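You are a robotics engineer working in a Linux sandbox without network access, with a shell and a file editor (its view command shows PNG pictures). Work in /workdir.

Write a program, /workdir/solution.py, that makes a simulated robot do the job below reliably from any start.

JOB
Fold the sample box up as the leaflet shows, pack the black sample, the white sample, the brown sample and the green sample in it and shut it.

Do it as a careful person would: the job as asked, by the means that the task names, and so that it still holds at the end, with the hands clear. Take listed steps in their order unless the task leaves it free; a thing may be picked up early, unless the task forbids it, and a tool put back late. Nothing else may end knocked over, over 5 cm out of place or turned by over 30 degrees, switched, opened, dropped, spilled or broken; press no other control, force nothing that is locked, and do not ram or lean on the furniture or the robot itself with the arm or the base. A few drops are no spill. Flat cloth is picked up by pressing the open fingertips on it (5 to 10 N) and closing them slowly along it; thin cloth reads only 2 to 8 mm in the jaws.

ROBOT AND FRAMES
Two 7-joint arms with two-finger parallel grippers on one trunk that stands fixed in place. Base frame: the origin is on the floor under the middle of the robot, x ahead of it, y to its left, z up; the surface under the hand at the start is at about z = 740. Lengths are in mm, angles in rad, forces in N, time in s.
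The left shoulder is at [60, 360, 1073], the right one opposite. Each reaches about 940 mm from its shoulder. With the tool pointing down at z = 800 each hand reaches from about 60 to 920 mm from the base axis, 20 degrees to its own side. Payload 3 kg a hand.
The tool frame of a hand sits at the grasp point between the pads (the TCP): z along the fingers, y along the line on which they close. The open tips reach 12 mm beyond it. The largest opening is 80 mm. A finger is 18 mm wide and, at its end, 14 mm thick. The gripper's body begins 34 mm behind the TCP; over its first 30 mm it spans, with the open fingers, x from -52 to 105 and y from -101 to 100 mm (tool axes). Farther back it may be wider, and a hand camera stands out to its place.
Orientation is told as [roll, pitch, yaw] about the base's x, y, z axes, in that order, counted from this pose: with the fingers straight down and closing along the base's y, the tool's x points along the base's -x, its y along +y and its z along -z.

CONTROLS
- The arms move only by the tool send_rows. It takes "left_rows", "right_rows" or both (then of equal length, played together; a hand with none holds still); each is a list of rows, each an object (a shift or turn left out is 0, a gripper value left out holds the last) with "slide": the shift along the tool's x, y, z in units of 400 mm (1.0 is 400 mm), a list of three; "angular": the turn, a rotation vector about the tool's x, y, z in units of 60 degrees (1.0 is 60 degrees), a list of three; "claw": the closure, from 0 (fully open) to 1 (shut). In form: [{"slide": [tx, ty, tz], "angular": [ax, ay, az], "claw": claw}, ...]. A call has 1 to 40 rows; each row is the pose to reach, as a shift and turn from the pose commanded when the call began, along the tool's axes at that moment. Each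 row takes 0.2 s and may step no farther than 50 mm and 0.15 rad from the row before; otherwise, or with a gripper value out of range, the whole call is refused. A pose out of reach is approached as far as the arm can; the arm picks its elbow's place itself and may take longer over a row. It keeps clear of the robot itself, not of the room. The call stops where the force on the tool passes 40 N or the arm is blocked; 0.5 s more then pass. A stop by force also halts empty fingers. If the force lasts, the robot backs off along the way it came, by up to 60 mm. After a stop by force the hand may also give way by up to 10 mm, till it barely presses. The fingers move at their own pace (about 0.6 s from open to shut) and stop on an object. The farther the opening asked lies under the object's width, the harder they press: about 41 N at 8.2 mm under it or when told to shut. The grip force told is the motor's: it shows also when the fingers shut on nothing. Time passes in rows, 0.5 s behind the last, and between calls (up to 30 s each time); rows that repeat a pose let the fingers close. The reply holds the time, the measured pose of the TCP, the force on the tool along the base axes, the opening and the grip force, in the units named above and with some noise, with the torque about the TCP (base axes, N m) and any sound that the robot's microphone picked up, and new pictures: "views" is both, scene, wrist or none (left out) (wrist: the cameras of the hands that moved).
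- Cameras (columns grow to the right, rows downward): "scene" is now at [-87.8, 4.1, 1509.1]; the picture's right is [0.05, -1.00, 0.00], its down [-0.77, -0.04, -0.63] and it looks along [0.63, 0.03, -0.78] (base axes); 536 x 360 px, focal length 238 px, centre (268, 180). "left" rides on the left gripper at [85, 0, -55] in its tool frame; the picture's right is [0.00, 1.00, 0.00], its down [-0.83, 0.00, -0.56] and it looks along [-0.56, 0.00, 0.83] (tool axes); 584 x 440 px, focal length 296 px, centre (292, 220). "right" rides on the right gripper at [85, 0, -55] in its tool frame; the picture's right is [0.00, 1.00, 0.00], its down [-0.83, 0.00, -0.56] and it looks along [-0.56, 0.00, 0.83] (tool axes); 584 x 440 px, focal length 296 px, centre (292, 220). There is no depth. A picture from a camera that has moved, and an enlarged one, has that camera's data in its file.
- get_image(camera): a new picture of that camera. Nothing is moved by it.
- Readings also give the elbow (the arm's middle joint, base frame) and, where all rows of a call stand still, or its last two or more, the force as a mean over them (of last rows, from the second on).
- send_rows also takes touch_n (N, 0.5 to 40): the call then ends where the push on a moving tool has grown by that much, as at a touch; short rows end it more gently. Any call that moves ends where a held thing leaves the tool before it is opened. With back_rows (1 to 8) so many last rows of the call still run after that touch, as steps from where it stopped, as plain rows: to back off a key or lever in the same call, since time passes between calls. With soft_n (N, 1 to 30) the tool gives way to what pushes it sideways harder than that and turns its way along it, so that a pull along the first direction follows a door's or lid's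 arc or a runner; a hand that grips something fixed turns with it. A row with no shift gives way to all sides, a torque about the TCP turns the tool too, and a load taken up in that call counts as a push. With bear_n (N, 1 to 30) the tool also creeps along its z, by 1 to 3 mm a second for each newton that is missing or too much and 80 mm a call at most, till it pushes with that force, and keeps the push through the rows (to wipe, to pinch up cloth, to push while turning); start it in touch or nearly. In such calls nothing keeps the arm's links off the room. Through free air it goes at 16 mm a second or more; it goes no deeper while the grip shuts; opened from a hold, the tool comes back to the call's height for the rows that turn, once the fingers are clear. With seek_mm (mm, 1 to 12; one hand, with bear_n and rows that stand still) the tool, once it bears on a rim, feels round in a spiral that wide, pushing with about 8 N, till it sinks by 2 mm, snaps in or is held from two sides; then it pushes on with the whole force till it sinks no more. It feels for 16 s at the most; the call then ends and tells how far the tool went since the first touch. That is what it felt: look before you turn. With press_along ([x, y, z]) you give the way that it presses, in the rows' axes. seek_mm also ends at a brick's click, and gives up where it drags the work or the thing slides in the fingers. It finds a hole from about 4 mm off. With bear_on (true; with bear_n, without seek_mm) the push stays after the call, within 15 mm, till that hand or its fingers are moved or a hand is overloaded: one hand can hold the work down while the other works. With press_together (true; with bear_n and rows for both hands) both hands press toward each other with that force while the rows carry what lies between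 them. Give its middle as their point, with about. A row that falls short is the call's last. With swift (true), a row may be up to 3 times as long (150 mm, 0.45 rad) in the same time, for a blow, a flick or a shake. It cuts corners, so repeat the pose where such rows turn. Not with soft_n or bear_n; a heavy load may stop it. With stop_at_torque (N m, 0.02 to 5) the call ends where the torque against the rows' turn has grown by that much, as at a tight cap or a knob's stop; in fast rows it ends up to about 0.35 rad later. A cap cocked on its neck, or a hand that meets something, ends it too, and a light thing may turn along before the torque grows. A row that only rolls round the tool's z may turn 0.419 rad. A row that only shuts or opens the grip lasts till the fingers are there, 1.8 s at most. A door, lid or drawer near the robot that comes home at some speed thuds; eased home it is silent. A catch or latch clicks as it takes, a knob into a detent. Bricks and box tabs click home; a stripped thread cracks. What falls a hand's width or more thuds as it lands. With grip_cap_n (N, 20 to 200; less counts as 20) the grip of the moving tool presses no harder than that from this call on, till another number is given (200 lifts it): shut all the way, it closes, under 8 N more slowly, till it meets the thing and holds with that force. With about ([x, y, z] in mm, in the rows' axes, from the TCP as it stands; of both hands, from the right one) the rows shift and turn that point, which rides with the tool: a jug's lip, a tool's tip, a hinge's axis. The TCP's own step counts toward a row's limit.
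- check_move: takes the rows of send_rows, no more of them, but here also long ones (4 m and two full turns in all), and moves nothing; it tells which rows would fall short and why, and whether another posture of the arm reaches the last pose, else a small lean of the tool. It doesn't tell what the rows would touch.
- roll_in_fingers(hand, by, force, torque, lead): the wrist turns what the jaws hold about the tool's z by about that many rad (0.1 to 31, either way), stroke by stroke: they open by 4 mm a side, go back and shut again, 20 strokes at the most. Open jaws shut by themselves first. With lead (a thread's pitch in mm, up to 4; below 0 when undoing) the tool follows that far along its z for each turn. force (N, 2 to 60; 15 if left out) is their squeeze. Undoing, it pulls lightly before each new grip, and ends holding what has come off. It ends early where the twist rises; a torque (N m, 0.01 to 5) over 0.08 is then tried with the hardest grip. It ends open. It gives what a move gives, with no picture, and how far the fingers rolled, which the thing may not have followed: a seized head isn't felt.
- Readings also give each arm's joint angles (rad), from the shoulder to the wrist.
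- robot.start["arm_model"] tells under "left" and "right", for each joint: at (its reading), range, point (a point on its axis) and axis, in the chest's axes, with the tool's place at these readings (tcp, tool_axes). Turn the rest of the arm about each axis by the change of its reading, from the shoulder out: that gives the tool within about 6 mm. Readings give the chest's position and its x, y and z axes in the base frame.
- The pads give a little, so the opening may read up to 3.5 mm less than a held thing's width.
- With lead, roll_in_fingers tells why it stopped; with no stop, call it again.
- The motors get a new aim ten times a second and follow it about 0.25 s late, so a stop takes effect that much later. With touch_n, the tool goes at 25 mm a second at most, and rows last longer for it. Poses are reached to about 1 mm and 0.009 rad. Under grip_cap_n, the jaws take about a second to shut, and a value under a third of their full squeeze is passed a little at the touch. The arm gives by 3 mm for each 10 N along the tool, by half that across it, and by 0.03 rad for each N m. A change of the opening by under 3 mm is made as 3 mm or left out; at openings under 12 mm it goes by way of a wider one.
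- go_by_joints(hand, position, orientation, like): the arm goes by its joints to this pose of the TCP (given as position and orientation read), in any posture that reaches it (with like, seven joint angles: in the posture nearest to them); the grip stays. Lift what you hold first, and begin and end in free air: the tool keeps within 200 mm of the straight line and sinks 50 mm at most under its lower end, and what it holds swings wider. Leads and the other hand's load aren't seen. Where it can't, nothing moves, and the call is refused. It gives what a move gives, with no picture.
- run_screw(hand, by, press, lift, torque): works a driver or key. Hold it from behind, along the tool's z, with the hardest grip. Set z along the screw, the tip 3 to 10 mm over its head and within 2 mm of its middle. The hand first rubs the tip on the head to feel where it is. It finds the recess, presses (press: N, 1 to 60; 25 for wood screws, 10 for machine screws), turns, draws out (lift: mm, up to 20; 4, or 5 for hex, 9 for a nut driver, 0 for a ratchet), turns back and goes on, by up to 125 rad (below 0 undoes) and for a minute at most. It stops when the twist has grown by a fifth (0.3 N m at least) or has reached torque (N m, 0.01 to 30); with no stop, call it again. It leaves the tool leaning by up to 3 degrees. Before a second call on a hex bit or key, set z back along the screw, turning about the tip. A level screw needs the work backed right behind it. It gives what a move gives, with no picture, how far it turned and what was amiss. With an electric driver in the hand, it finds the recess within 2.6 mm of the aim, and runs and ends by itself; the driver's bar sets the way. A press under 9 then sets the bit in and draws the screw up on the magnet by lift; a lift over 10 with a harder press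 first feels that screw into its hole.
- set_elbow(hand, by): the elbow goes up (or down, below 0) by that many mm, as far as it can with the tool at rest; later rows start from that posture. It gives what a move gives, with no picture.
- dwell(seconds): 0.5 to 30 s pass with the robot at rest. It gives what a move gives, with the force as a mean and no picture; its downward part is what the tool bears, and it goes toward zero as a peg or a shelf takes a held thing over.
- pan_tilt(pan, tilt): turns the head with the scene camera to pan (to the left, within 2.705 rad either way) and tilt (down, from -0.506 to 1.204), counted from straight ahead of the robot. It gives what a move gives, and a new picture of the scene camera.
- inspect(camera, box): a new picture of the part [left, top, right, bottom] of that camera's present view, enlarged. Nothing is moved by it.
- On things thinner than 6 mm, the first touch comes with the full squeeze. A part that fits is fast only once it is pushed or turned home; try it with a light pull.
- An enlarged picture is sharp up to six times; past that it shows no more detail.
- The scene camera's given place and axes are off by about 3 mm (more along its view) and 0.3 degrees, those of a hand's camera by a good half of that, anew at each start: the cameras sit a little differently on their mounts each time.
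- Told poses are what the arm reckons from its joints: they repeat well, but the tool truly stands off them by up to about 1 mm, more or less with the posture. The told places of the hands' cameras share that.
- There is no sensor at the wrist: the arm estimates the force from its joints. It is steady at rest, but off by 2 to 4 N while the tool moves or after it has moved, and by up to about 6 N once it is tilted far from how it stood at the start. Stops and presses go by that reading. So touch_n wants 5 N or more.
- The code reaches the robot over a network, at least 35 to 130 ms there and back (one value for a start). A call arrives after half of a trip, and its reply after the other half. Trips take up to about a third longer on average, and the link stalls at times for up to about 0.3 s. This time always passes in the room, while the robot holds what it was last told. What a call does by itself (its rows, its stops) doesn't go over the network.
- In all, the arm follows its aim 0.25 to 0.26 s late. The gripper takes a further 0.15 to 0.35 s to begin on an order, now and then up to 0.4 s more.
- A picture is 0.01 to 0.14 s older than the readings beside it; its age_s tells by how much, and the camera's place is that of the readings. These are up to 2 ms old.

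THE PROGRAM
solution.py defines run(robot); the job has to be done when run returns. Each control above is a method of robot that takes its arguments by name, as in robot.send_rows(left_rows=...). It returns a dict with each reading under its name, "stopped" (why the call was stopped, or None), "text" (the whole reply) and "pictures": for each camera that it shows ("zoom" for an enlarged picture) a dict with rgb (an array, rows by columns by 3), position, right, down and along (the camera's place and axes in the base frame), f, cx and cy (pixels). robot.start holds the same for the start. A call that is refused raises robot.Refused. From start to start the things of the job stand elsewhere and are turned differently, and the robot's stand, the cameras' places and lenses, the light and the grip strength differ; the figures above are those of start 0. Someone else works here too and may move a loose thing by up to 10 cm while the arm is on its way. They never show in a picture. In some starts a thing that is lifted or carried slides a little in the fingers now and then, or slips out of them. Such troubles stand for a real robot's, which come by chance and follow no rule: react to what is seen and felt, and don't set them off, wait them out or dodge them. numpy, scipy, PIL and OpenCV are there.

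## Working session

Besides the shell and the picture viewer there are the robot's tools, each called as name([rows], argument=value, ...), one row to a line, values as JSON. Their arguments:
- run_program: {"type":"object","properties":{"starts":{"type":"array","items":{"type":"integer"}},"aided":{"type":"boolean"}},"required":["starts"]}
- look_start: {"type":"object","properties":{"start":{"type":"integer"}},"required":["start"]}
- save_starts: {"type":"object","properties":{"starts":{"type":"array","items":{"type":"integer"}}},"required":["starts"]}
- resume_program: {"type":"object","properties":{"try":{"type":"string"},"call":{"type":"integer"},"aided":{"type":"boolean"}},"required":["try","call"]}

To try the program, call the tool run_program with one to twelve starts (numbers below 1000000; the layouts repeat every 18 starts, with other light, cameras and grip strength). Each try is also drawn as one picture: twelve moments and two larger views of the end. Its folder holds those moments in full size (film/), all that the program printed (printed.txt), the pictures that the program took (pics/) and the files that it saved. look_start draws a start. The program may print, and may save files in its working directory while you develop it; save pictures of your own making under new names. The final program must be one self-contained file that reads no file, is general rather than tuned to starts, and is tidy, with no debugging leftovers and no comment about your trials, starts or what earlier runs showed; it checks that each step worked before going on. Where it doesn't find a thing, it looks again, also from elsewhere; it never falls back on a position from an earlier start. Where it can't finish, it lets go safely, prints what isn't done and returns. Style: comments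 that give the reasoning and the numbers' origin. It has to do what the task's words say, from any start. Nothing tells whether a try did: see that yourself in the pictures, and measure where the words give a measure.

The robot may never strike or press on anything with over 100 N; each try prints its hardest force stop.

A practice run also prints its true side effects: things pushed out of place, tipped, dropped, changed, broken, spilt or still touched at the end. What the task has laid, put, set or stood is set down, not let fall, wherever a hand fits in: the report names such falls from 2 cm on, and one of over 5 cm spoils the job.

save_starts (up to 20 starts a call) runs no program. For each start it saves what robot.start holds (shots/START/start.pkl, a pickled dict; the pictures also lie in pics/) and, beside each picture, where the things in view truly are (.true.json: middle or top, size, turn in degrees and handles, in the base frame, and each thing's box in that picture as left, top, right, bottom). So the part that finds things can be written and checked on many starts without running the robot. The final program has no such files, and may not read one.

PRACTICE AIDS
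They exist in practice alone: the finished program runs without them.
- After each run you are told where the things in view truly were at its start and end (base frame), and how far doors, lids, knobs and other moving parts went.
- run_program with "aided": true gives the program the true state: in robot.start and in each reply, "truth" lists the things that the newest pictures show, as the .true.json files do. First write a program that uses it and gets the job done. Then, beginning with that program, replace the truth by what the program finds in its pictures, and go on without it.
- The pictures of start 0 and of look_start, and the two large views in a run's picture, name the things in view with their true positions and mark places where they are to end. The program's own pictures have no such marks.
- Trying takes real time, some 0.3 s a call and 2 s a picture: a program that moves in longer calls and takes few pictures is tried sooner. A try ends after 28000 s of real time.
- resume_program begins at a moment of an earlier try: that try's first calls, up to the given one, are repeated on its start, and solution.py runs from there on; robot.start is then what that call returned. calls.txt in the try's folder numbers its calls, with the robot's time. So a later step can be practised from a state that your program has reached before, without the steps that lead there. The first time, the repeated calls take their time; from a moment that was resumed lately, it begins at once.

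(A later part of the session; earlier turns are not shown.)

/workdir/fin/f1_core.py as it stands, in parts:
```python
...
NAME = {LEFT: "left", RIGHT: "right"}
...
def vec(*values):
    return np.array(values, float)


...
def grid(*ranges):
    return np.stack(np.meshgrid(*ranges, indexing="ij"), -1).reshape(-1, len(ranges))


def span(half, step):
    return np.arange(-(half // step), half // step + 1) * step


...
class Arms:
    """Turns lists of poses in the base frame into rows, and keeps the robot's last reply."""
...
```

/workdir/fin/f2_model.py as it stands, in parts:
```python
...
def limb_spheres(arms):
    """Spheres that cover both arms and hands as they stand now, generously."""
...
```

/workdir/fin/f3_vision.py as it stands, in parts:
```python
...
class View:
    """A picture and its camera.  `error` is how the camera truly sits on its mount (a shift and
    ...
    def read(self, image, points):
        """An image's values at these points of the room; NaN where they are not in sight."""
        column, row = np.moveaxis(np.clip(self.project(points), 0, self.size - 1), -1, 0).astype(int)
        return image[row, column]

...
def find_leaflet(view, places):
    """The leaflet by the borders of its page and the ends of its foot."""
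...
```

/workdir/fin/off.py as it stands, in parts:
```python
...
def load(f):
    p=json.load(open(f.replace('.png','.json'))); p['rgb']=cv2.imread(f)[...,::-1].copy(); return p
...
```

```bash
cd /workdir/fin; sed -n 421,900p f6_job.py; cat off.py
```

```text
                break
            reach -= min(2.5, (newtons - push) / 3)     # the arm gives 1 mm for 3 N
        if push < 3:
            raise Trouble("the card's edge was not felt")
        shift = felt()[0] - length
        rim.hinge += shift * rim.out
        return reach - shift, height

    def raise_rim(self, side, rim):
        """No finger gets under flat card, but friction on the cut edge carries it up along its
        arc.  Let down from 42 degrees it stays some 10 mm up, and the fingertip goes below it."""
        reach, height = self.seat(side, rim, 8.5)
        length = rim.length

        def on_arc(angle, radius):
            return rim.at(*(radius * ray(angle) + (0, height - 0.7)))

        self.go(side, [on_arc(angle, reach) for angle in range(6, 43, 6)], step=5)
        self.go(side, [on_arc(32, reach + 1), on_arc(22, length + 0.5), on_arc(14, length + 3),
                       rim.at(length + 6, 8), rim.at(length + 6, 3)], step=8)
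        rim.hinge += 0.5 * rim.out

    def bend(self, side, rim, peak, seconds):
        length = rim.length
        way = [rim.at((length - np.interp(angle, (16, 50), (2.5, 0))) * cos(angle),
                      max(3, length * sin(angle) - 7)) for angle in range(16, 73, 7)]
        way += [rim.on_back(angle) for angle in np.linspace(90, peak, 7)]
        self.go(side, way, step=5)
        # The crease's spring holds the hand a few mm short.
        short = np.clip(way[-1].point - self.where(side), -4, 4)
        self.go(side, [way[-1]._replace(point=way[-1].point + short)])
        self.arms.wait(seconds)
        self.go(side, [rim.on_back(angle) for angle in np.linspace(peak, 60, 6)]
                + [rim.at(length, length - 9), rim.at(length, 50), rim.at(0, HOVER)], step=14)

    # ----------------------------------------------------------------- ears

    def ears_step(self, side):
        wall = f"{NAME[side]} side"
        ears = {1: f"{NAME[side]} back ear", -1: f"{NAME[side]} front ear"}
        pin = pin_pose(-side * 68, 10, (-side, 0, 0))
        outward = tool_axes((side, 0, 0))

        def look():
            self.lift(side)
            self.go(side, [Pose(vec(side * 110, 0, 130), outward)])
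            self.eyes.look(hands=[side], scan=[wall, *ears.values()])

        def work():
            self.come({side: ear_start(side, 1), -side: pin})
            self.pin(-side, pin)
            peaks = dict.fromkeys(ears, 156)
            for _ in range(3):
                # An ear under 81 degrees would stop the wall that rises behind it.
                lacking = [end for end in ears if self.eyes.angles[ears[end]] < 82]
                for end in lacking:
                    self.bend_ear(side, end, peaks[end])
                    self.eyes.angles[ears[end]] = 88
                    peaks[end] += 5
                if lacking:
                    look()
                if self.eyes.angles[wall] < 81:
                    self.right_up(side)
                    look()
                if min(self.eyes.angles[name] for name in (wall, *ears.values())) >= 81:
                    return
            if min(self.eyes.angles[name] for name in (wall, *ears.values())) < 75:
                raise Trouble("they do not stay in")

        poses = [ear_start(side, 1), ear_start(side, -1), Pose(vec(side * 135, -30, 45), outward)]
        return Step(f"{NAME[side]} ears", work, {side: poses, -side: [pin]})

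    def bend_ear(self, side, end, peak):
        self.lower(side, ear_start(side, end))
        self.go_freely(side, [ear_pose(side, end, angle) for angle in np.linspace(0, peak, 12)], 15)
        self.arms.wait(8)
        self.go(side, [ear_pose(side, end, angle) for angle in np.linspace(peak, 60, 5)], step=15)

    def right_up(self, side):
        """Bending the ears drags their side outward; push it back a little past upright."""
        def pose(u):
            return Pose(vec(side * u, -30, 45), tool_axes((side, 0, 0)), 0)

        self.lower(side, pose(135))
        self.go(side, [pose(120), pose(108.5), pose(108.5), pose(122)], step=5)

    # ----------------------------------------------------------------- the double front wall

    def front_step(self):
        rim = Rim((18, -81.5), (0, -1), 90.8, (1, 0, 0), 32)
        pin = pin_pose(-55, 40, (-sin(35), cos(35), 0))

        def work():
            self.come({RIGHT: rim.at(rim.length - 20, 8), LEFT: pin})
            self.pin(LEFT, pin)
            self.roll_front(rim)
            self.lock_front(rim, pin)

        poses = [rim.at(rim.length + 10, 1), wall_pose(rim, (2.5, 26), 35, -16, 32)]
        return Step("front wall", work, {RIGHT: poses, LEFT: [pin]}, [(18, -150, 0)])

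    def roll_front(self, rim):
        """Roll the front wall up and the inner wall over and down, with the open hand.  The back
        of the inner finger lifts and pushes; then the pad of the outer one stands against the
        front wall while the inner one rakes the inner wall down."""
        gap = rim.gap

        def pushing(where, lean=0):
            return wall_pose(rim, where, lean, FINGER + gap / 2, gap)

        def astride(where, lean, opening=gap):
            return wall_pose(rim, where, lean, -opening / 2, opening)

        def push(poses, hold=0):
            self.go_freely(RIGHT, poses, newtons=16, hold=hold)

        reach, height = self.seat(RIGHT, rim, 7)
        rise = vec(0, height - 0.7)
        push([pushing(reach * ray(angle) + rise) for angle in range(3, 37, 3)])
        self.go(RIGHT, [pushing(87.6 * ray(angle) + rise) for angle in (28, 20, 14)]
                + [pushing((98, 15)), pushing((98, 8))], step=8)
        # Pushed from below its raised edge, the strip buckles at the wall's top first.
        push([pushing((93, 8))] + [pushing(wall_end(wall, rest, 41) - (1.5, 5)) for wall, rest in (
            (8, 5), (13, 14), (17, 25), (18, 36), (18, 48), (18, 60), (18, 72))]
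             + [pushing(wall_end(wall, 72, 36), wall - 18) for wall in (26, 34, 42, 50)]
             + [pushing(wall_end(wall, 72, 35), 35) for wall in (58, 66, 73)])
        push([astride(where, 35) for where in ((8, 40), (5, 39), (2.5, 38), (2.5, 32), (2.5, 26))])
        push([astride((2.2, 20), 30, 28)], 2)
        push([astride((2.2, 19), 20, 31)], 1)
        push([astride((2.2, 19.5), 10, 34), astride((2.2, 21.5), 0, 37)], 1)
        for opening, z in ((33, 16.8), (29, 13.5), (25, 12.2)):
            push([astride((2.2, z), 0, opening)], 2)

    def lock_front(self, rim, pin):
        """Squeeze the two walls together till the tabs click into the floor.  The tabs drag on
        the floor, so the hand rocks to walk them along, and the other hand only keeps the floor
        from lifting."""
        floor = self.where(LEFT)[2]
        self.arms.ease_off()
        self.go(LEFT, [pin._replace(point=vec(*pin.point[:2], floor + 1.2))], step=4)
        clicks = self.arms.clicks

        def rock(lean):
            opening = self.arms.opening(RIGHT)
            opening = max(opening - 2, 10) if opening > 12 else opening
            self.go(RIGHT, [wall_pose(rim, (2, 12), lean, -opening / 2, 0)], turn=0.04, grip_cap_n=200)

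        for _ in range(8):
            for lean in (4, 8, 4, 0):
                rock(lean)
            if self.arms.opening(RIGHT) < 12:
                for lean in (-4, -8, -4, 0):
                    rock(lean)
            if self.arms.clicks - clicks >= 2:
                break
        opening = self.arms.opening(RIGHT)
        self.go(RIGHT, [wall_pose(rim, (2, 12), 0, -opening / 2, 30)], hold=3)
        self.lift(RIGHT, 110)
        if self.arms.clicks == clicks:
            raise Trouble("the tabs did not click")
        self.eyes.angles.update({"front wall": 90, "wall top": 80, "inner wall": 99,
                                 "left front ear": 90, "right front ear": 90})
        self.eyes.look(hands=[RIGHT], loose=["left side", "right side", "front wall"])

    # ----------------------------------------------------------------- packing

    def pack_step(self, colour):
        return Step(f"{colour} sample", lambda: self.pack(colour), {RIGHT: [slot_pose(colour, 17)]})

    def pack(self, colour):
        arms, eyes = self.arms, self.eyes
        sample = eyes.around.samples.get(colour)
        for arrived in (False, True, True, True):
            if not sample:
                raise Trouble("it is not to be seen")
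            axes = pointing_down(wrap(sample.yaw, 90, 180))
            grip = Pose(sample.origin + GRIP_HEIGHT * UP, axes, 62)
            # High enough for the head to see the sample under the hand.
            arms.move({RIGHT: [raised(grip, TABLE + 150)]})
            seen, sample = sample, eyes.close_look_at(colour, sample)
            if sample and np.linalg.norm(sample.origin - seen.origin) < 8:
                break
        grip = Pose(sample.origin + GRIP_HEIGHT * UP, pointing_down(wrap(sample.yaw, 90, 180)), 62)
        arms.move({RIGHT: [raised(grip, TABLE + 62)]}, step=30)
        if arms.move({RIGHT: [grip]}, step=5, touch_n=10):
            raise Trouble("the fingers met something beside it")
        arms.move({RIGHT: [grip._replace(gap=0)]}, hold=2, grip_cap_n=200)
        if abs(arms.opening(RIGHT) - SAMPLE[1]) > 5:
            arms.move({RIGHT: [grip._replace(gap=70)]}, hold=2)
            raise Trouble("the fingers did not close on its sides")
        # It travels just over the walls.  In the back row it goes down clear of the front row.
        over_walls, ahead = 44 + GRIP_HEIGHT + 12, 4 * (SLOTS[colour][1] > 0)
        arms.move({RIGHT: [raised(grip._replace(gap=None), TABLE + over_walls)]}, step=15, holding=True)
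        self.go(RIGHT, [slot_pose(colour, over_walls, ahead)], step=30, holding=True)
        self.go(RIGHT, [slot_pose(colour, 26, ahead), slot_pose(colour, 22), slot_pose(colour, 15)],
                step=4, touch_n=6, holding=True)
        if self.where(RIGHT)[2] > CARD + GRIP_HEIGHT + 9:
            self.put_back(grip, over_walls)
            raise Trouble("it did not go down to the floor")
        arms.move({RIGHT: [arms.aim[RIGHT]._replace(gap=50)]}, hold=2)
        self.lift(RIGHT)

    def put_back(self, grip, height):
        self.lift(RIGHT, height + 5)
        held = grip._replace(gap=None)
        self.arms.move({RIGHT: [raised(held, TABLE + height + 5)]}, step=30, holding=True)
        self.arms.move({RIGHT: [held]}, step=4, touch_n=6, holding=True)
        self.arms.move({RIGHT: [self.arms.aim[RIGHT]._replace(gap=62)]}, hold=2)

    # ----------------------------------------------------------------- shutting

    def shut_step(self):
        hands = {side: [wing_pose(side, *state) for state in
                        ((0, 0, 128), (20, 4, 94), (45, 9, 94), (87, 30, 94), (87, 60, 125))]
                 for side in SIDES}
        hands[LEFT].append(lid_top_pose(90))
        return Step("lid", self.shut, hands)

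    def carry(self, states, **options):
        return self.go_both({side: [wing_pose(side, *state) for state in states] for side in SIDES},
                            **options)

    def shut(self):
        """Both hands squeeze the wings in and carry the lid over by them, so that the wings go
        down inside the sides.  The back wall rises first; the lid's own crease follows by a fifth."""
        angles = self.eyes.angles
        wide = 107 + 35 * cos(min(angles["left wing"], angles["right wing"]))
        self.come({side: wing_pose(side, 0, 0, wide) for side in SIDES})
        self.go_both({side: [raised(wing_pose(side, 0, 0, wide), 62)] for side in SIDES}, step=30)
        if self.carry([(0, 0, wide)], step=5, touch_n=12):
            raise Trouble("a hand met something beside the wings")
        self.carry([(0, 0, 94)], step=4)
        self.carry([(wall, wall / 5, 94) for wall in np.linspace(4, 85, 19)]
                   + [(87, lid, 94) for lid in np.linspace(20, 48, 6)], step=10)
        if self.carry([(87, lid, 94) for lid in np.linspace(53, 78, 6)], step=8, touch_n=10):
            raise Trouble("a wing did not go in")
        self.carry([(87, 78, 96), (87, 76, 110), (87, 60, 125)], step=6)
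        self.press_lid()

    def press_lid(self):
        self.go_both({side: [wing_pose(side, 87, 60, 125)._replace(point=vec(side * reach, 0, 170))]
                      for side, reach in ((LEFT, 140), (RIGHT, 220))})
        self.go(LEFT, [lid_top_pose(50)])
        self.go(LEFT, [lid_top_pose(60), lid_top_pose(72)], step=5)
        self.go(LEFT, [lid_top_pose(81), lid_top_pose(90), lid_top_pose(92)], step=5, touch_n=10)
        if self.where(LEFT)[2] > lid_top_pose(87).point[2]:
            # The flap stands on the front wall: ease off and push it in.
            self.go(LEFT, [lid_top_pose(72)], step=5)
            self.go(RIGHT, [flap_push_pose(-130, 100), flap_push_pose(-100, 64)])
            self.go(RIGHT, [flap_push_pose(-69, 64)], step=5, touch_n=8)
            self.go(LEFT, [lid_top_pose(81)], step=5, touch_n=10)
            self.go(RIGHT, [flap_push_pose(-100, 80), flap_push_pose(-130, 110)])
            self.go(LEFT, [lid_top_pose(90), lid_top_pose(92)], step=5, touch_n=12)
            if self.where(LEFT)[2] > lid_top_pose(87).point[2]:
                raise Trouble("it does not go down")
        self.arms.wait(10)      # the creases lose some of their spring
        self.lift(LEFT, 130)


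def run(robot):
    job = Job(robot)
    try:
        job.do()
    except (Trouble, robot.Refused) as trouble:
        left = [step.name for step in job.steps_left()] if job.first_side else ["everything"]
        print(f"Stopped: {trouble}.  Not done: {', '.join(left)}.")
        try:
            job.let_go()
            job.park()
        except (Trouble, robot.Refused) as further:
            print("The hands could not be parked:", further)
import json,glob,time,sys,os
src=''.join(open('/workdir/fin/'+f).read() for f in sorted(os.listdir('/workdir/fin')) if f[0]=='f' and f[1].isdigit() and f.endswith('.py'))
exec(compile(src,'sol','exec'))
np.set_printoptions(precision=1,suppress=True,linewidth=170)
def load(f):
    p=json.load(open(f.replace('.png','.json'))); p['rgb']=cv2.imread(f)[...,::-1].copy(); return p
def overlay(view,box,angles,sc=2):
    im=np.clip(np.nan_to_num(np.exp(view.logs)-6,nan=40),0,255).astype(np.uint8)[...,::-1]
    im=cv2.resize(im,None,fx=sc,fy=sc,interpolation=cv2.INTER_CUBIC)
    m,px,n,P=expected_edges(view,box,angles)
    if len(m):
        o,s=find_edges(view,px,n,np.maximum(2/view.pixel_size(P),1.2))
        for q,k in zip(px,s): cv2.circle(im,tuple(np.round((q*sc-.5)*16).astype(int).tolist()),20,(0,255,0) if k>.12 else (0,0,255),-1,cv2.LINE_AA,4)
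    return im
def tile(I,cols,f='/workdir/pics/a.png',sc=1):
    H=max(i.shape[0] for i in I); W=max(i.shape[1] for i in I); J=[]
    for i in I:
        c=np.zeros((H,W,3),np.uint8); c[:i.shape[0],:i.shape[1]]=i; J.append(c)
    while len(J)%cols: J.append(J[0]*0)
    g=np.vstack([np.hstack(J[i:i+cols]) for i in range(0,len(J),cols)])
    cv2.imwrite(f,cv2.resize(g,None,fx=sc,fy=sc,interpolation=cv2.INTER_AREA))

def parked():
    class A:
        def pose(s,side): return Pose(vec(420,-520*side,930),pointing_down(60*side))
        def opening(s,side): return 0
        def reading(s,side,w): return vec(-5,-542*side,1336)
    return limb_spheres(A())
```

```bash
cd /workdir/fin; sed -i 's/POSTURE = (-2.42, 0.65, 1.82, 2.65, -0.85, 0.89, -0.95)/POSTURE = (-2.46, 0.63, 1.85, 2.67, -0.83, 0.87, -0.98)/' f6_job.py; grep -n POSTURE f6_job.py; cat t1.py t2.py t3.py collect.py; ls /workdir/dev; cat /workdir/dev/mock.py; cat /workdir/dev/arm.py; nproc; free -g
```

```text
116:    POSTURE = (-2.46, 0.63, 1.85, 2.67, -0.83, 0.87, -0.98)
170:        self.arms.by_joints(side, self.PARK[side].point, 60 * side, self.POSTURE)
exec(open('/workdir/fin/off.py').read())
LF={0:(832,432,-99),1:(765,418,-90),2:(755,552,-109),3:(728,483,-81),4:(726,421,-86),5:(716,613,-104)}
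I=[]
PK=parked()
for s in range(6):
    fs=sorted(f for f in glob.glob(f'/workdir/runs/058_start{s}/pics/*.png') if '/000' not in f)
    T=json.load(open(f'/workdir/runs/058_start{s}/truth.json')); T=T['things'] if isinstance(T,dict) else T
    t=[t for t in T if t['name']=='sample box'][0]
    E={c:np.zeros(6) for c in('scene','left','right')}
    V=[View(load(f),c,E[c],PK if c=='scene' else PK[:0]) for f,c in zip(fs,['scene']*4+['left']*2+['right']*2)]
    t0=time.time()
    B=search_box(V[0],Frame(500,100,-90),{},grid(np.arange(300,800,16),np.arange(-350,550,16),np.arange(-180,180,6)))
    B1,_,q=fit_box([V[2]],B,{})
    B2,_,q2=fit_box([V[2]]+V[4:],B1,{},cameras=('scene','left','right'),reaches=(12,8,5,3,2.5,2.5))
    print(s,B.place-B1.place,B2.place-(*t['centre'][:2],t['yaw']),end=' ')
    L,sc=find_leaflet(V[0],grid(np.arange(450,1100,16),np.arange(-600,900,16),np.arange(-135,-44,5)))
    print('leaflet',L.place-LF[s],round(sc,2),'edge',find_table_edge(V[0],B2.place[0]-80).place)
    wood=np.nanmedian(V[0].read(V[0].logs,grid(np.arange(400,900,10),np.arange(-400,400,10),[TABLE])),0)
    M=colour_maps(V[0],wood)
    Bd,sc=find_board(V[0],M,COLOURS,grid(np.arange(300,900,16),np.arange(-600,600,16),np.arange(-180,180,8)))
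    S=[t for t in T if t['name']=='sample']; c=np.mean([t['centre'] for t in S],0)
    print('    board',Bd.place[:2]-c[:2],wrap(Bd.yaw-np.mean([t['yaw'] for t in S]),0,180),round(sc,2),end=' | ')
    M=colour_maps(V[3],wood)
    for i,(col,t) in enumerate(zip(COLOURS,S)):
        F,sc=find_sample(V[3],M[col],12,places_around(Frame(*Bd.to_base((0,(i-1.5)*78,0))[:2],Bd.yaw).place,120,6,90,15))
        print(F.place[:2]-t['centre'][:2],round(wrap(F.yaw-t['yaw'],0,180),1),round(sc,2),end=' ')
    print(round(time.time()-t0,1))
    if s in(2,5): I.append(overlay(V[0],B2,{},1))
    if 0: I.append((255*np.stack([M['black']+M['white'],M['green']+M['white'],M['brown']+M['white']],-1).clip(0,1)).astype(np.uint8))
tile(I,3)
exec(open('/workdir/fin/off.py').read())
import pickle
A=[]
for s in range(18):
    p=pickle.load(open(f'/workdir/shots/{s}/start.pkl','rb'))['pictures']['scene']
    v=View(p,'scene',np.zeros(6))
    depth, along = np.arange(160, 640, 4.0), np.arange(-350, 351, 10.0)
    best=None
    for yaw in np.arange(-6,6.1,1.5):
        L=np.nanmedian(v.read(v.logs[...,0],Frame(0,100,yaw).to_base(grid(depth,along,[0]))).reshape(len(depth),-1),1)
        k=(np.diff(L)**2).sum()
        if best is None or k>best[0]: best=(k,yaw,L)
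    L=best[2]; lev=np.median(L[depth>450]); i=np.flatnonzero(L<lev-0.3).max()
    print(s,best[1],depth[i],' '.join('%d'%(100*(x-lev)) for x in L[i-8:i+8]),'| min behind %.2f'%(L[i+4:].min()-lev))
    T=json.load(open(f'/workdir/shots/{s}/pics/000_scene.true.json'))['things']
    S=[t for t in T if t['name']=='sample']
    c=np.mean([t['centre'] for t in S],0)
    wood=np.nanmedian(v.read(v.logs,grid(c[0]+span(200,10),c[1]+span(200,10),[740.])),0)
    rows=[]
    for t,col in zip(S,'kcrg'):
        F=Frame(*t['centre'][:2],t['yaw']); rows.append(np.median(v.read(v.logs,F.to_base(grid(span(28,4),span(16,4),[32]))),0)-wood)
    F=Frame(c[0],c[1],np.mean([t['yaw'] for t in S])); rows.append(np.median(v.read(v.logs,F.to_base(grid((-44,44),span(140,10),[12]))),0)-wood)
    t=[t for t in T if t['name']=='sample box'][0]; F=Frame(*t['centre'][:2],t['yaw']); rows.append(np.median(v.read(v.logs,F.to_base(grid(span(80,10),span(60,10),[3]))),0)-wood)
    A.append([(r[1],r[0]-r[1],r[2]-r[1]) for r in rows])
A=np.array(A); np.set_printoptions(precision=2)
for i,n in enumerate(COLOURS+('board','card')): print(n,np.median(A[:,i],0),A[:,i].min(0),A[:,i].max(0))
exec(open('/workdir/fin/off.py').read())
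LF={0:(832,432,-99),1:(765,418,-90),2:(755,552,-109),3:(728,483,-81),4:(726,421,-86),5:(716,613,-104)}
I=[]
for s in (0,2,4,5):
    v=View(load(sorted(glob.glob(f'/workdir/runs/058_start{s}/pics/*scene.png'))[1]),'scene',np.zeros(6)); F=Frame(*LF[s])
    im=cv2.resize(load(sorted(glob.glob(f'/workdir/runs/058_start{s}/pics/*scene.png'))[1])['rgb'][...,::-1],None,fx=3,fy=3,interpolation=cv2.INTER_CUBIC)
    for d in(-96.5,96.5):
        q=v.project(F.to_base([(-210,d,0),(210,d,0),(210,0,265),(-210,0,265)]))*3
        cv2.polylines(im,[q.astype(np.int32)],True,(0,0,255) if d<0 else (255,0,0),1)
    I.append(im[150:600,150:850])
tile(I,2)

import time
def run(robot):
    t0=time.time()
    a=Arms(robot)
    t=[t for t in (robot.start['truth']['things'] if isinstance(robot.start['truth'],dict) else robot.start['truth']) if t['name']=='sample box'][0]
    B=Frame(t['centre'][0],t['centre'][1],t['yaw'])
    a.move({s:[Pose(vec(450,-s*330,1020),pointing_down(60*s),0)] for s in SIDES})
    for s in SIDES: a.by_joints(s,(420,-s*520,930),60*s,[-2.35,0.63,1.85,2.67,-0.83,0.87,-0.87])
    print(a.reply['text'])
    park=dict(a.aim)
    pic=robot.pan_tilt(pan=0.15,tilt=0.87)['pictures']['scene']
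    def proj(P):
        d=np.asarray(P,float)-np.array(pic['position']); z=d@np.array(pic['along'])
        return np.stack([pic['cx']+pic['f']*(d@np.array(pic['right']))/z,pic['cy']+pic['f']*(d@np.array(pic['down']))/z],-1)
    def zoom(P):
        q=proj(P); r=robot.inspect(camera='scene',box=[float(max(0,q[:,0].min())),float(max(0,q[:,1].min())),float(min(536,q[:,0].max())),float(min(360,q[:,1].max()))])
        return r
    import json
    r=zoom([(x,y,z) for x in(250,950) for y in(-400,700) for z in(740,)]); json.dump(r['truth'],open('truth.json','w'))
    zoom(B.to_base(grid((-170,170),(-200,335),(0,50))))
    th=r['truth']['things'] if isinstance(r['truth'],dict) else r['truth']
    S=np.array([t['centre'] for t in th if t['name']=='sample'])
    zoom([p+d for p in S for d in grid((-70,70),(-80,80),(0,))])
    c=B.to_base((0,50,0))
    for s in SIDES:
        for yaw in(0,100*s):
            R=pointing_down(yaw); p=c+R[:,0]*115+300*UP
            sh=vec(60,-s*360,p[2]); d=p-sh; p=sh+d*np.clip(np.linalg.norm(d),380,660)/np.linalg.norm(d)
            a.move({s:[Pose(vec(420,-s*440,1040),pointing_down(40*s))]*(yaw==0)+[Pose(p,R)]})
            robot.get_image(camera=NAME[s])
        a.move({s:[Pose(vec(420,-s*440,1040),pointing_down(60*s)),park[s]]})
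    print(a.reply['text']); print('real',time.time()-t0)
arm.py
e1.py
e10.py
e11.py
e12.py
e13.py
e14.py
e15.py
e16.py
e17.py
e18.py
e19.py
e2.py
e20.py
e3.py
e4.py
e5.py
e6.py
e7.py
e8.py
e9.py
lg.py
lib.py
mk.sh
mock.py
mont.py
post.py
rect.py
s2.py
steps.py
steps_old.py
tail.py
top.py
top2.py
from arm import *
import sys
class Mock:
    class Refused(Exception): pass
    def __init__(s,n,box=None):
        s.start=pickle.load(open('/workdir/shots/%d/start.pkl'%n,'rb'))
        s.start['truth']=json.load(open('/workdir/shots/%d/pics/000_scene.true.json'%n))['things']
        if box:
            t=[t for t in s.start['truth'] if t['name']=='sample box'][0]; t['centre'][:2]=box[:2]; t['yaw']=box[2]
        s.q={h:np.array(s.start[h+'_joint angles']) for h in('left','right')}
        s.p={h:(V(*s.start[h+'_position']),Rot.from_euler('xyz',s.start[h+'_orientation']).as_matrix()@R0) for h in s.q}
        s.g={'left':80,'right':80}; s.t=0; s.n=0; s.log=[]; s.tag=''
    def rd(s):
        d={'stopped':None,'text':'','t':s.t,'truth':s.start['truth'],'pictures':dict(s.start['pictures'],zoom=s.start['pictures']['scene'])}
        for h in s.q:
            d[h+'_position']=s.p[h][0]; d[h+'_orientation']=Rot.from_matrix(s.p[h][1]@R0).as_euler('xyz'); d[h+'_ft_force']=[0,0,0]; d[h+'_gripper_width']=s.g[h]; d[h+'_joint angles']=s.q[h]
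        return d
    def send_rows(s,left_rows=None,right_rows=None,**kw):
        W={h:r for h,r in(('left',left_rows),('right',right_rows)) if r}; P0=dict(s.p); s.n+=1
        for i in range(len(next(iter(W.values())))):
            err=0
            for h in W:
                r=W[h][i]; p,R=P0[h]
                s.p[h]=(p+R@V(*r['slide'])*400,R@Rot.from_rotvec(V(*r['angular'])*np.pi/3).as_matrix())
                s.q[h],e=ik(h,*s.p[h],s.q[h],12); err=max(err,e)
                if 'claw' in r: s.g[h]=80*(1-r['claw'])
            lim,jl=min((min(s.q[h][j]-AM[h]['range'][j][0],AM[h]['range'][j][1]-s.q[h][j]),h[0]+str(j+1)) for h in W for j in range(7))
            s.t+=.2; s.log.append((s.tag,s.n,*clear(s.q['left'],s.q['right']),err,lim,jl))
        s.t+=.6
        return s.rd()
    def go_by_joints(s,hand,position,orientation,like=None):
        p=V(*position); R=Rot.from_euler('xyz',orientation).as_matrix()@R0
        s.q[hand],e=ik(hand,p,R,like if like is not None else s.q[hand]); s.p[hand]=(p,R); s.t+=3
        return s.rd()
    def dwell(s,seconds): s.t+=seconds; return s.rd()
    def get_image(s,**k): return s.rd()
    inspect=get_image
    def report(s):
        out=[]
        for tg in dict.fromkeys(l[0] for l in s.log):
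            L=[l for l in s.log if l[0]==tg]; m=min(L,key=lambda l:l[2]); e=max(l[4] for l in L); lim=min(l[5:7] for l in L)
            out.append('%s:%.0f'%(tg,m[2])+('(%d,%d)'%m[3] if m[2]<15 else '')+(' REACH%.0f'%(e*300) if e>0.005 else '')+(' LIM%.2f%s'%lim if lim[0]<0.1 else ''))
        from post import swivel
        return 't=%.0f sw=%.0f,%.0f '%(s.t,swivel('left',s.q['left']),swivel('right',s.q['right']))+' '.join(out)
if __name__=='__main__':
    import runpy,io,contextlib
    for a in sys.argv[1:]:
        m=Mock(int(a)) if ',' not in a else Mock(13,[float(x) for x in a.split(',')])
        with contextlib.redirect_stdout(io.StringIO()): runpy.run_path('/workdir/solution.py')['run'](m)
        print(a,m.report())
from lib import *
import pickle
S0=pickle.load(open('/workdir/shots/0/start.pkl','rb'))
AM=S0['arm_model']; CH=V(0,0,1073)
def fk(h,q):
    m=AM[h]; R=np.eye(3); t=np.zeros(3); P=[];A=[];T=[]
    for i in range(7):
        p=V(*m['point'][i]); a=V(*m['axis'][i]); a/=np.linalg.norm(a)
        P.append(R@p+t+CH); A.append(R@a)
        Q=Rot.from_rotvec(a*(q[i]-m['at'][i])).as_matrix()
        t=t+R@(p-Q@p); R=R@Q; T.append((R,t))
    return R@V(*m['tcp'])+t+CH, R@np.array(m['tool_axes']).T, np.array(P), np.array(A)
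def ik(h,p,R,q0,n=60):
    q=np.array(q0,float); lo,hi=np.array(AM[h]['range']).T
    for _ in range(n):
        x,Q,P,A=fk(h,q)
        e=np.r_[(p-x)/300,Rot.from_matrix(R@Q.T).as_rotvec()]
        if np.linalg.norm(e)<1e-4: break
        e*=min(1,0.25/np.linalg.norm(e))
        J=np.vstack([np.cross(A,x-P).T/300,A.T])
        q=np.clip(q+J.T@np.linalg.solve(J@J.T+1e-4*np.eye(6),e),lo,hi)
    return q,np.linalg.norm(e)
def spheres(h,q):
    x,Q,P,A=fk(h,q); out=[]
    def seg(a,b,r,n=4):
        for t in np.linspace(0,1,n): out.append(np.r_[a+(b-a)*t,r])
    w=P[5]; a6=A[5]; fa=(P[5]-P[3]); fa/=np.linalg.norm(fa)
    a5=A[4]*np.sign(A[4]@fa)
    inw=-a6 if h=='left' else a6
    z=Q[:,2]
    seg(P[3],w-a5*230,58); seg(w-a5*230,w-a5*150+inw*65,48); seg(w-a5*140+inw*80,w+inw*92,42,5)
    seg(w-inw*5,w+inw*62,50)
    c7=x-z*210.4
    seg(c7-z*35,c7+z*55,46)
    seg(w,c7,46)
    T=lambda *a: x+Q@V(*a)
    for sg in(1,-1): seg(T(0,0,-130),T(0,sg*70,-128),24)
    for zz in(-54,-80): seg(T(0,-80,zz),T(0,80,zz),22,8)
    seg(T(-38,0,-55),T(-38,0,-77),18,2)
    seg(T(30,0,-95),T(70,0,-72),10); seg(T(88,0,-58),T(88,0,-58),23,1)
    seg(T(0,0,0),T(0,0,-25),22,2)
    return np.array(out)
def clear(ql,qr):
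    a=spheres('left',ql); c=spheres('right',qr)
    d=np.linalg.norm(a[:,None,:3]-c[None,:,:3],axis=-1)-a[:,None,3]-c[None,:,3]
    return d.min(),np.unravel_index(d.argmin(),d.shape)
2
               total        used        free      shared  buff/cache   available
Mem:               3           0           3           0           0           3
Swap:              0           0           0
```

```bash
cd /workdir; ls runs | tail -12; ls runs/058_start0; ls runs/058_start0/pics; cat runs/058_start0/calls.txt | head -30; python3 -c "
import json
d=json.load(open('shots/0/pics/000_scene.true.json'))
print(json.dumps(d)[:3500])"; cat dev/mont.py
```

```text
052_start16
053_start16
054_start16
055_start16
056_start16
057_start13
058_start0
058_start1
058_start2
058_start3
058_start4
058_start5
calls.txt
film
film.png
pics
printed.txt
solution.py
truth.json
000_left.json
000_left.png
000_right.json
000_right.png
000_scene.json
000_scene.png
006_scene.json
006_scene.png
007_zoom.json
007_zoom.png
008_zoom.json
008_zoom.png
009_zoom.json
009_zoom.png
011_left.json
011_left.png
014_left.json
014_left.png
018_right.json
018_right.png
020_right.json
020_right.png
1 2.2 s send_rows
2 7.0 s go_by_joints
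3 12.0 s go_by_joints
4 13.2 s pan_tilt
5 13.4 s inspect
6 13.5 s inspect
7 13.7 s inspect
8 17.3 s send_rows
9 17.4 s get_image
10 20.7 s send_rows
11 20.8 s get_image
12 23.3 s send_rows
13 28.3 s send_rows
14 28.4 s get_image
15 32.4 s send_rows
16 32.5 s get_image
17 36.4 s send_rows
{"time_s": 0.0, "things": [{"name": "sample box", "centre": [507.0, 115.0, 741.0], "size": [203.0, 163.0, 3.0], "yaw": 32.0, "tilt": 0, "foot_top_z": [740.0, 743.0], "box": [221, 163, 278, 212]}, {"name": "sample", "centre": [674.0, -132.0, 762.0], "size": [70.0, 45.0, 20.0], "yaw": 96.0, "tilt": 0, "foot_top_z": [752.0, 772.0], "box": [299, 150, 316, 161]}, {"name": "sample box inside", "top": [506.0, 116.0, 743.0], "size": [176.0, 126.0], "yaw": 32.0}, {"name": "sample", "centre": [596.0, -136.0, 762.0], "size": [70.0, 45.0, 20.0], "yaw": 89.0, "tilt": 0, "foot_top_z": [752.0, 772.0], "box": [301, 163, 318, 175]}, {"name": "sample", "centre": [518.0, -140.0, 762.0], "size": [70.0, 45.0, 20.0], "yaw": 91.0, "tilt": 0, "foot_top_z": [752.0, 772.0], "box": [302, 177, 321, 189]}, {"name": "sample", "centre": [440.0, -144.0, 762.0], "size": [70.0, 45.0, 20.0], "yaw": 98.0, "tilt": 0, "foot_top_z": [752.0, 772.0], "box": [303, 192, 324, 206]}, {"name": "sample box right side", "centre": [611.0, 180.0, 741.0], "moves": "turns", "axis": [0.53, -0.85, 0.0], "pivot": [593.0, 168.0, 741.0], "now": 0.0, "shut_open": [90.0, 0.0], "box": [218, 157, 255, 175]}, {"name": "sample box right back ear", "centre": [557.0, 267.0, 741.0], "handles": [[544.0, 280.0, 741.0]], "moves": "turns", "axis": [0.85, 0.53, 0.0], "pivot": [570.0, 246.0, 741.0], "now": 0.0, "shut_open": [90.0, 0.0], "box": [208, 169, 221, 179]}, {"name": "sample box right front ear", "centre": [667.0, 90.0, 741.0], "handles": [[674.0, 70.0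, 741.0]], "moves": "turns", "axis": [-0.85, -0.53, 0.0], "pivot": [653.0, 114.0, 741.0], "now": -0.0, "shut_open": [90.0, 0.0], "box": [251, 154, 265, 162]}, {"name": "box leaflet", "centre": [832.0, 432.0, 873.0], "size": [420.0, 193.0, 265.0], "yaw": -99.0, "tilt": 0, "foot_top_z": [740.0, 1005.0], "box": [139, 72, 238, 150]}, {"name": "sample box right lid wing", "centre": [495.0, 348.0, 741.0], "handles": [[499.0, 361.0, 741.0]], "moves": "turns", "axis": [0.53, -0.85, 0.0], "pivot": [483.0, 337.0, 741.0], "now": 0.0, "shut_open": [90.0, 0.0], "box": [176, 178, 210, 193]}, {"name": "sample box back wall", "centre": [452.0, 202.0, 741.0], "moves": "turns", "axis": [0.85, 0.53, 0.0], "pivot": [463.0, 184.0, 741.0], "now": -0.0, "shut_open": [90.0, 0.0], "box": [211, 176, 240, 217]}, {"name": "sample box front wall", "centre": [561.0, 27.0, 741.0], "moves": "turns", "axis": [-0.85, -0.53, 0.0], "pivot": [550.0, 45.0, 741.0], "now": -0.0, "shut_open": [90.0, 0.0], "box": [255, 159, 288, 195]}, {"name": "sample box wall top", "centre": [574.0, 6.0, 741.0], "moves": "turns", "axis": [-0.85, -0.53, 0.0], "pivot": [572.0, 9.0, 741.0], "now": -0.0, "shut_open": [90.0, 0.0], "box": [264, 159, 288, 191]}, {"name": "sample box lid", "centre": [400.0, 286.0, 741.0], "moves": "turns", "axis": [0.85, 0.53, 0.0], "pivot": [441.0, 220.0, 741.0], "now": -0.0, "shut_open": [90.0, 0.0], "box": [175, 180, 229, 234]}, {"name": "sample box inner wall", "centre": [587.0, -15.0, 741.0], "handles": [[594.0, -26.0, 741.0]], "moves": "turns", "axis": [-0.85, -0.53, 0.0], "pivot": [576.0, 3.0, 741.0], "now": -0.0, "shut_open": [90.0, 0.0], "box": [266, 156, 297, 190]}]}
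import sys,cv2,numpy as np,glob,os
# usage: mont.py rundir cols scale idx...
d=sys.argv[1]; cols=int(sys.argv[2]); sc=float(sys.argv[3])
if not os.path.isdir(d): d=sorted(glob.glob('/workdir/runs/%s*'%d))[-1] if d!='last' else sorted(glob.glob('/workdir/runs/*'))[-1]
fs=sorted(f for f in glob.glob(d+'/pics/*.png') if not os.path.basename(f).startswith('000'))
if len(sys.argv)>4:
    sel=[]
    for a in sys.argv[4:]:
        if ':' in a:
            i,j=a.split(':'); sel+=fs[int(i or 0):int(j) if j else None]
        else: sel.append(fs[int(a)])
    fs=sel
I=[]
for f in fs:
    im=cv2.imread(f); c=np.zeros((440,584,3),np.uint8); c[:im.shape[0],:im.shape[1]]=im[:440,:584]
    cv2.putText(c,os.path.basename(f)[:-4],(5,18),0,0.6,(0,255,255),2); I.append(c)
if all(cv2.imread(f).shape[0]==360 for f in fs): I=[c[:360,:536] for c in I]
while len(I)%cols: I.append(np.zeros_like(I[0]))
g=np.vstack([np.hstack(I[i:i+cols]) for i in range(0,len(I),cols)])
cv2.imwrite('/workdir/pics/a.png',cv2.resize(g,None,fx=sc,fy=sc,interpolation=cv2.INTER_AREA if sc<1 else cv2.INTER_CUBIC))
print(d,len(fs))
```

```bash
cd /workdir/fin; cat > lay.py <<'E'
exec(open('/workdir/fin/off.py').read())
import pickle
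L={}
EDGE={0:340,1:290,2:242,3:295,4:293,5:247,6:391,7:388,8:292,9:295,10:343,11:336,12:242,13:295,14:351,15:291,16:238,17:294}
for s in range(18):
    st=pickle.load(open(f'/workdir/shots/{s}/start.pkl','rb'))
    T=[]
    for c in('scene','left','right'):
        T+=json.load(open(f'/workdir/shots/{s}/pics/000_{c}.true.json'))['things']
    T0=json.load(open(f'/workdir/shots/{s}/pics/000_scene.true.json'))['things']
    b=[t for t in T if t['name']=='sample box'][0]
    lf=[t for t in T if t['name']=='box leaflet']
    S=[t for t in T0 if t['name']=='sample']
    class A:
        def pose(s,side): return Arms(type('R',(),{'start':st})).pose(side)
        def opening(s,side): return 80
        def reading(s,side,w): return vec(*st[NAME[side]+'_elbow'])
    v=View(st['pictures']['scene'],'scene',np.zeros(6),limb_spheres(A())[:0])
    f,sc=find_leaflet(v,grid(np.arange(450,1100,16),np.arange(-600,900,16),span(45,5)-90))
    L[s]=dict(box=(*b['centre'][:2],b['yaw']),leaflet=(*lf[0]['centre'][:2],lf[0]['yaw']) if lf else tuple(f.place),edge=EDGE[s],samples=[(*t['centre'][:2],t['yaw']) for t in S])
    print(s,L[s]['box'],'leaflet',np.array(L[s]['leaflet']),bool(lf),f.place,round(sc,2),[tuple(int(x) for x in q) for q in L[s]['samples']])
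json.dump(L,open('layouts.json','w'))
E
time python3 lay.py
```

```text
0 (507.0, 115.0, 32.0) leaflet [832. 432. -99.] True [ 834.  432. -100.] 0.39 [(674, -132, 96), (596, -136, 89), (518, -140, 91), (440, -144, 98)]
1 (475.0, 21.0, -78.0) leaflet [764. 418. -90.] False [764. 418. -90.] 0.35 [(615, -318, 73), (541, -292, 66), (468, -265, 68), (395, -239, 75)]
2 (479.0, 182.0, -101.0) leaflet [ 758.   554.  -109.5] False [ 758.   554.  -109.5] 0.39 [(340, -150, -81), (417, -143, -88), (495, -135, -86), (573, -128, -79)]
3 (504.0, 85.0, -96.0) leaflet [738.  476.  -80.5] False [738.  476.  -80.5] 0.45 [(681, -192, 82), (605, -178, 75), (528, -163, 77), (452, -148, 84)]
4 (528.0, 37.0, -85.0) leaflet [726. 414. -86.] False [726. 414. -86.] 0.41 [(778, -335, 60), (712, -292, 53), (647, -250, 55), (581, -207, 62)]
5 (479.0, 236.0, -106.0) leaflet [ 724.   614.  -103.5] False [ 724.   614.  -103.5] 0.35 [(294, -75, -68), (368, -50, -75), (442, -25, -73), (516, 0, -66)]
6 (568.0, 156.0, -97.0) leaflet [888.  502.  -95.5] False [888.  502.  -95.5] 0.39 [(471, -169, -76), (548, -153, -83), (624, -138, -81), (701, -123, -74)]
7 (602.0, 211.0, -92.0) leaflet [812.  614.  -87.5] False [812.  614.  -87.5] 0.38 [(648, -4, 128), (584, -49, 121), (520, -93, 123), (456, -138, 130)]
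8 (525.0, 168.0, -84.0) leaflet [712.  592.  -74.5] False [712.  592.  -74.5] 0.45 [(606, -26, 102), (529, -39, 95), (452, -51, 97), (374, -63, 104)]
9 (544.0, 128.0, -74.0) leaflet [ 750.  542. -101.] True [ 756.   542.  -100.5] 0.34 [(562, -83, -112), (633, -116, -120), (703, -150, -118), (774, -183, -110)]
10 (567.0, 161.0, -87.0) leaflet [801. 545. -78.] True [810. 542. -77.] 0.39 [(600, -70, -96), (678, -82, -103), (755, -94, -101), (832, -106, -94)]
11 (594.0, 144.0, -67.0) leaflet [582.  68. -68.] False [582.  68. -68.] 0.25 [(674, -75, 98), (596, -82, 91), (518, -88, 93), (440, -95, 100)]
12 (401.0, -12.0, -84.0) leaflet [754.  378.  -94.5] False [754.  378.  -94.5] 0.29 [(394, -269, -78), (471, -257, -85), (548, -245, -83), (625, -233, -76)]
13 (498.0, 56.0, -88.0) leaflet [ 757.  466. -100.] True [764.  458.  -99.5] 0.44 [(594, -215, 83), (517, -201, 76), (441, -187, 78), (364, -173, 85)]
14 (504.0, 33.0, -96.0) leaflet [866. 410. -76.] False [866. 410. -76.] 0.32 [(448, -221, -91), (526, -227, -98), (604, -233, -96), (681, -239, -89)]
15 (459.0, 91.0, -112.0) leaflet [756.  468.  -73.5] False [756.  468.  -73.5] 0.38 [(587, -217, 87), (510, -209, 80), (432, -200, 82), (354, -192, 89)]
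16 (426.0, 20.0, -92.0) leaflet [741. 409. -82.] True [740.  404.  -80.5] 0.52 [(435, -222, -98), (512, -236, -105), (589, -250, -103), (665, -265, -96)]
17 (443.0, 110.0, -98.0) leaflet [723. 500. -87.] True [728.  502.  -86.5] 0.37 [(751, -164, 78), (676, -145, 71), (600, -125, 73), (525, -105, 80)]
real	0m9.591s
user	0m8.336s
sys	0m1.256s
```

```bash
cd /workdir; python3 -c "
import cv2,numpy as np
I=[cv2.imread(f'shots/{s}/pics/000_scene.png') for s in (11,12,7,5)]
cv2.imwrite('pics/a.png',np.vstack([np.hstack(I[:2]),np.hstack(I[2:])]))"
```

```text
(no output)
```

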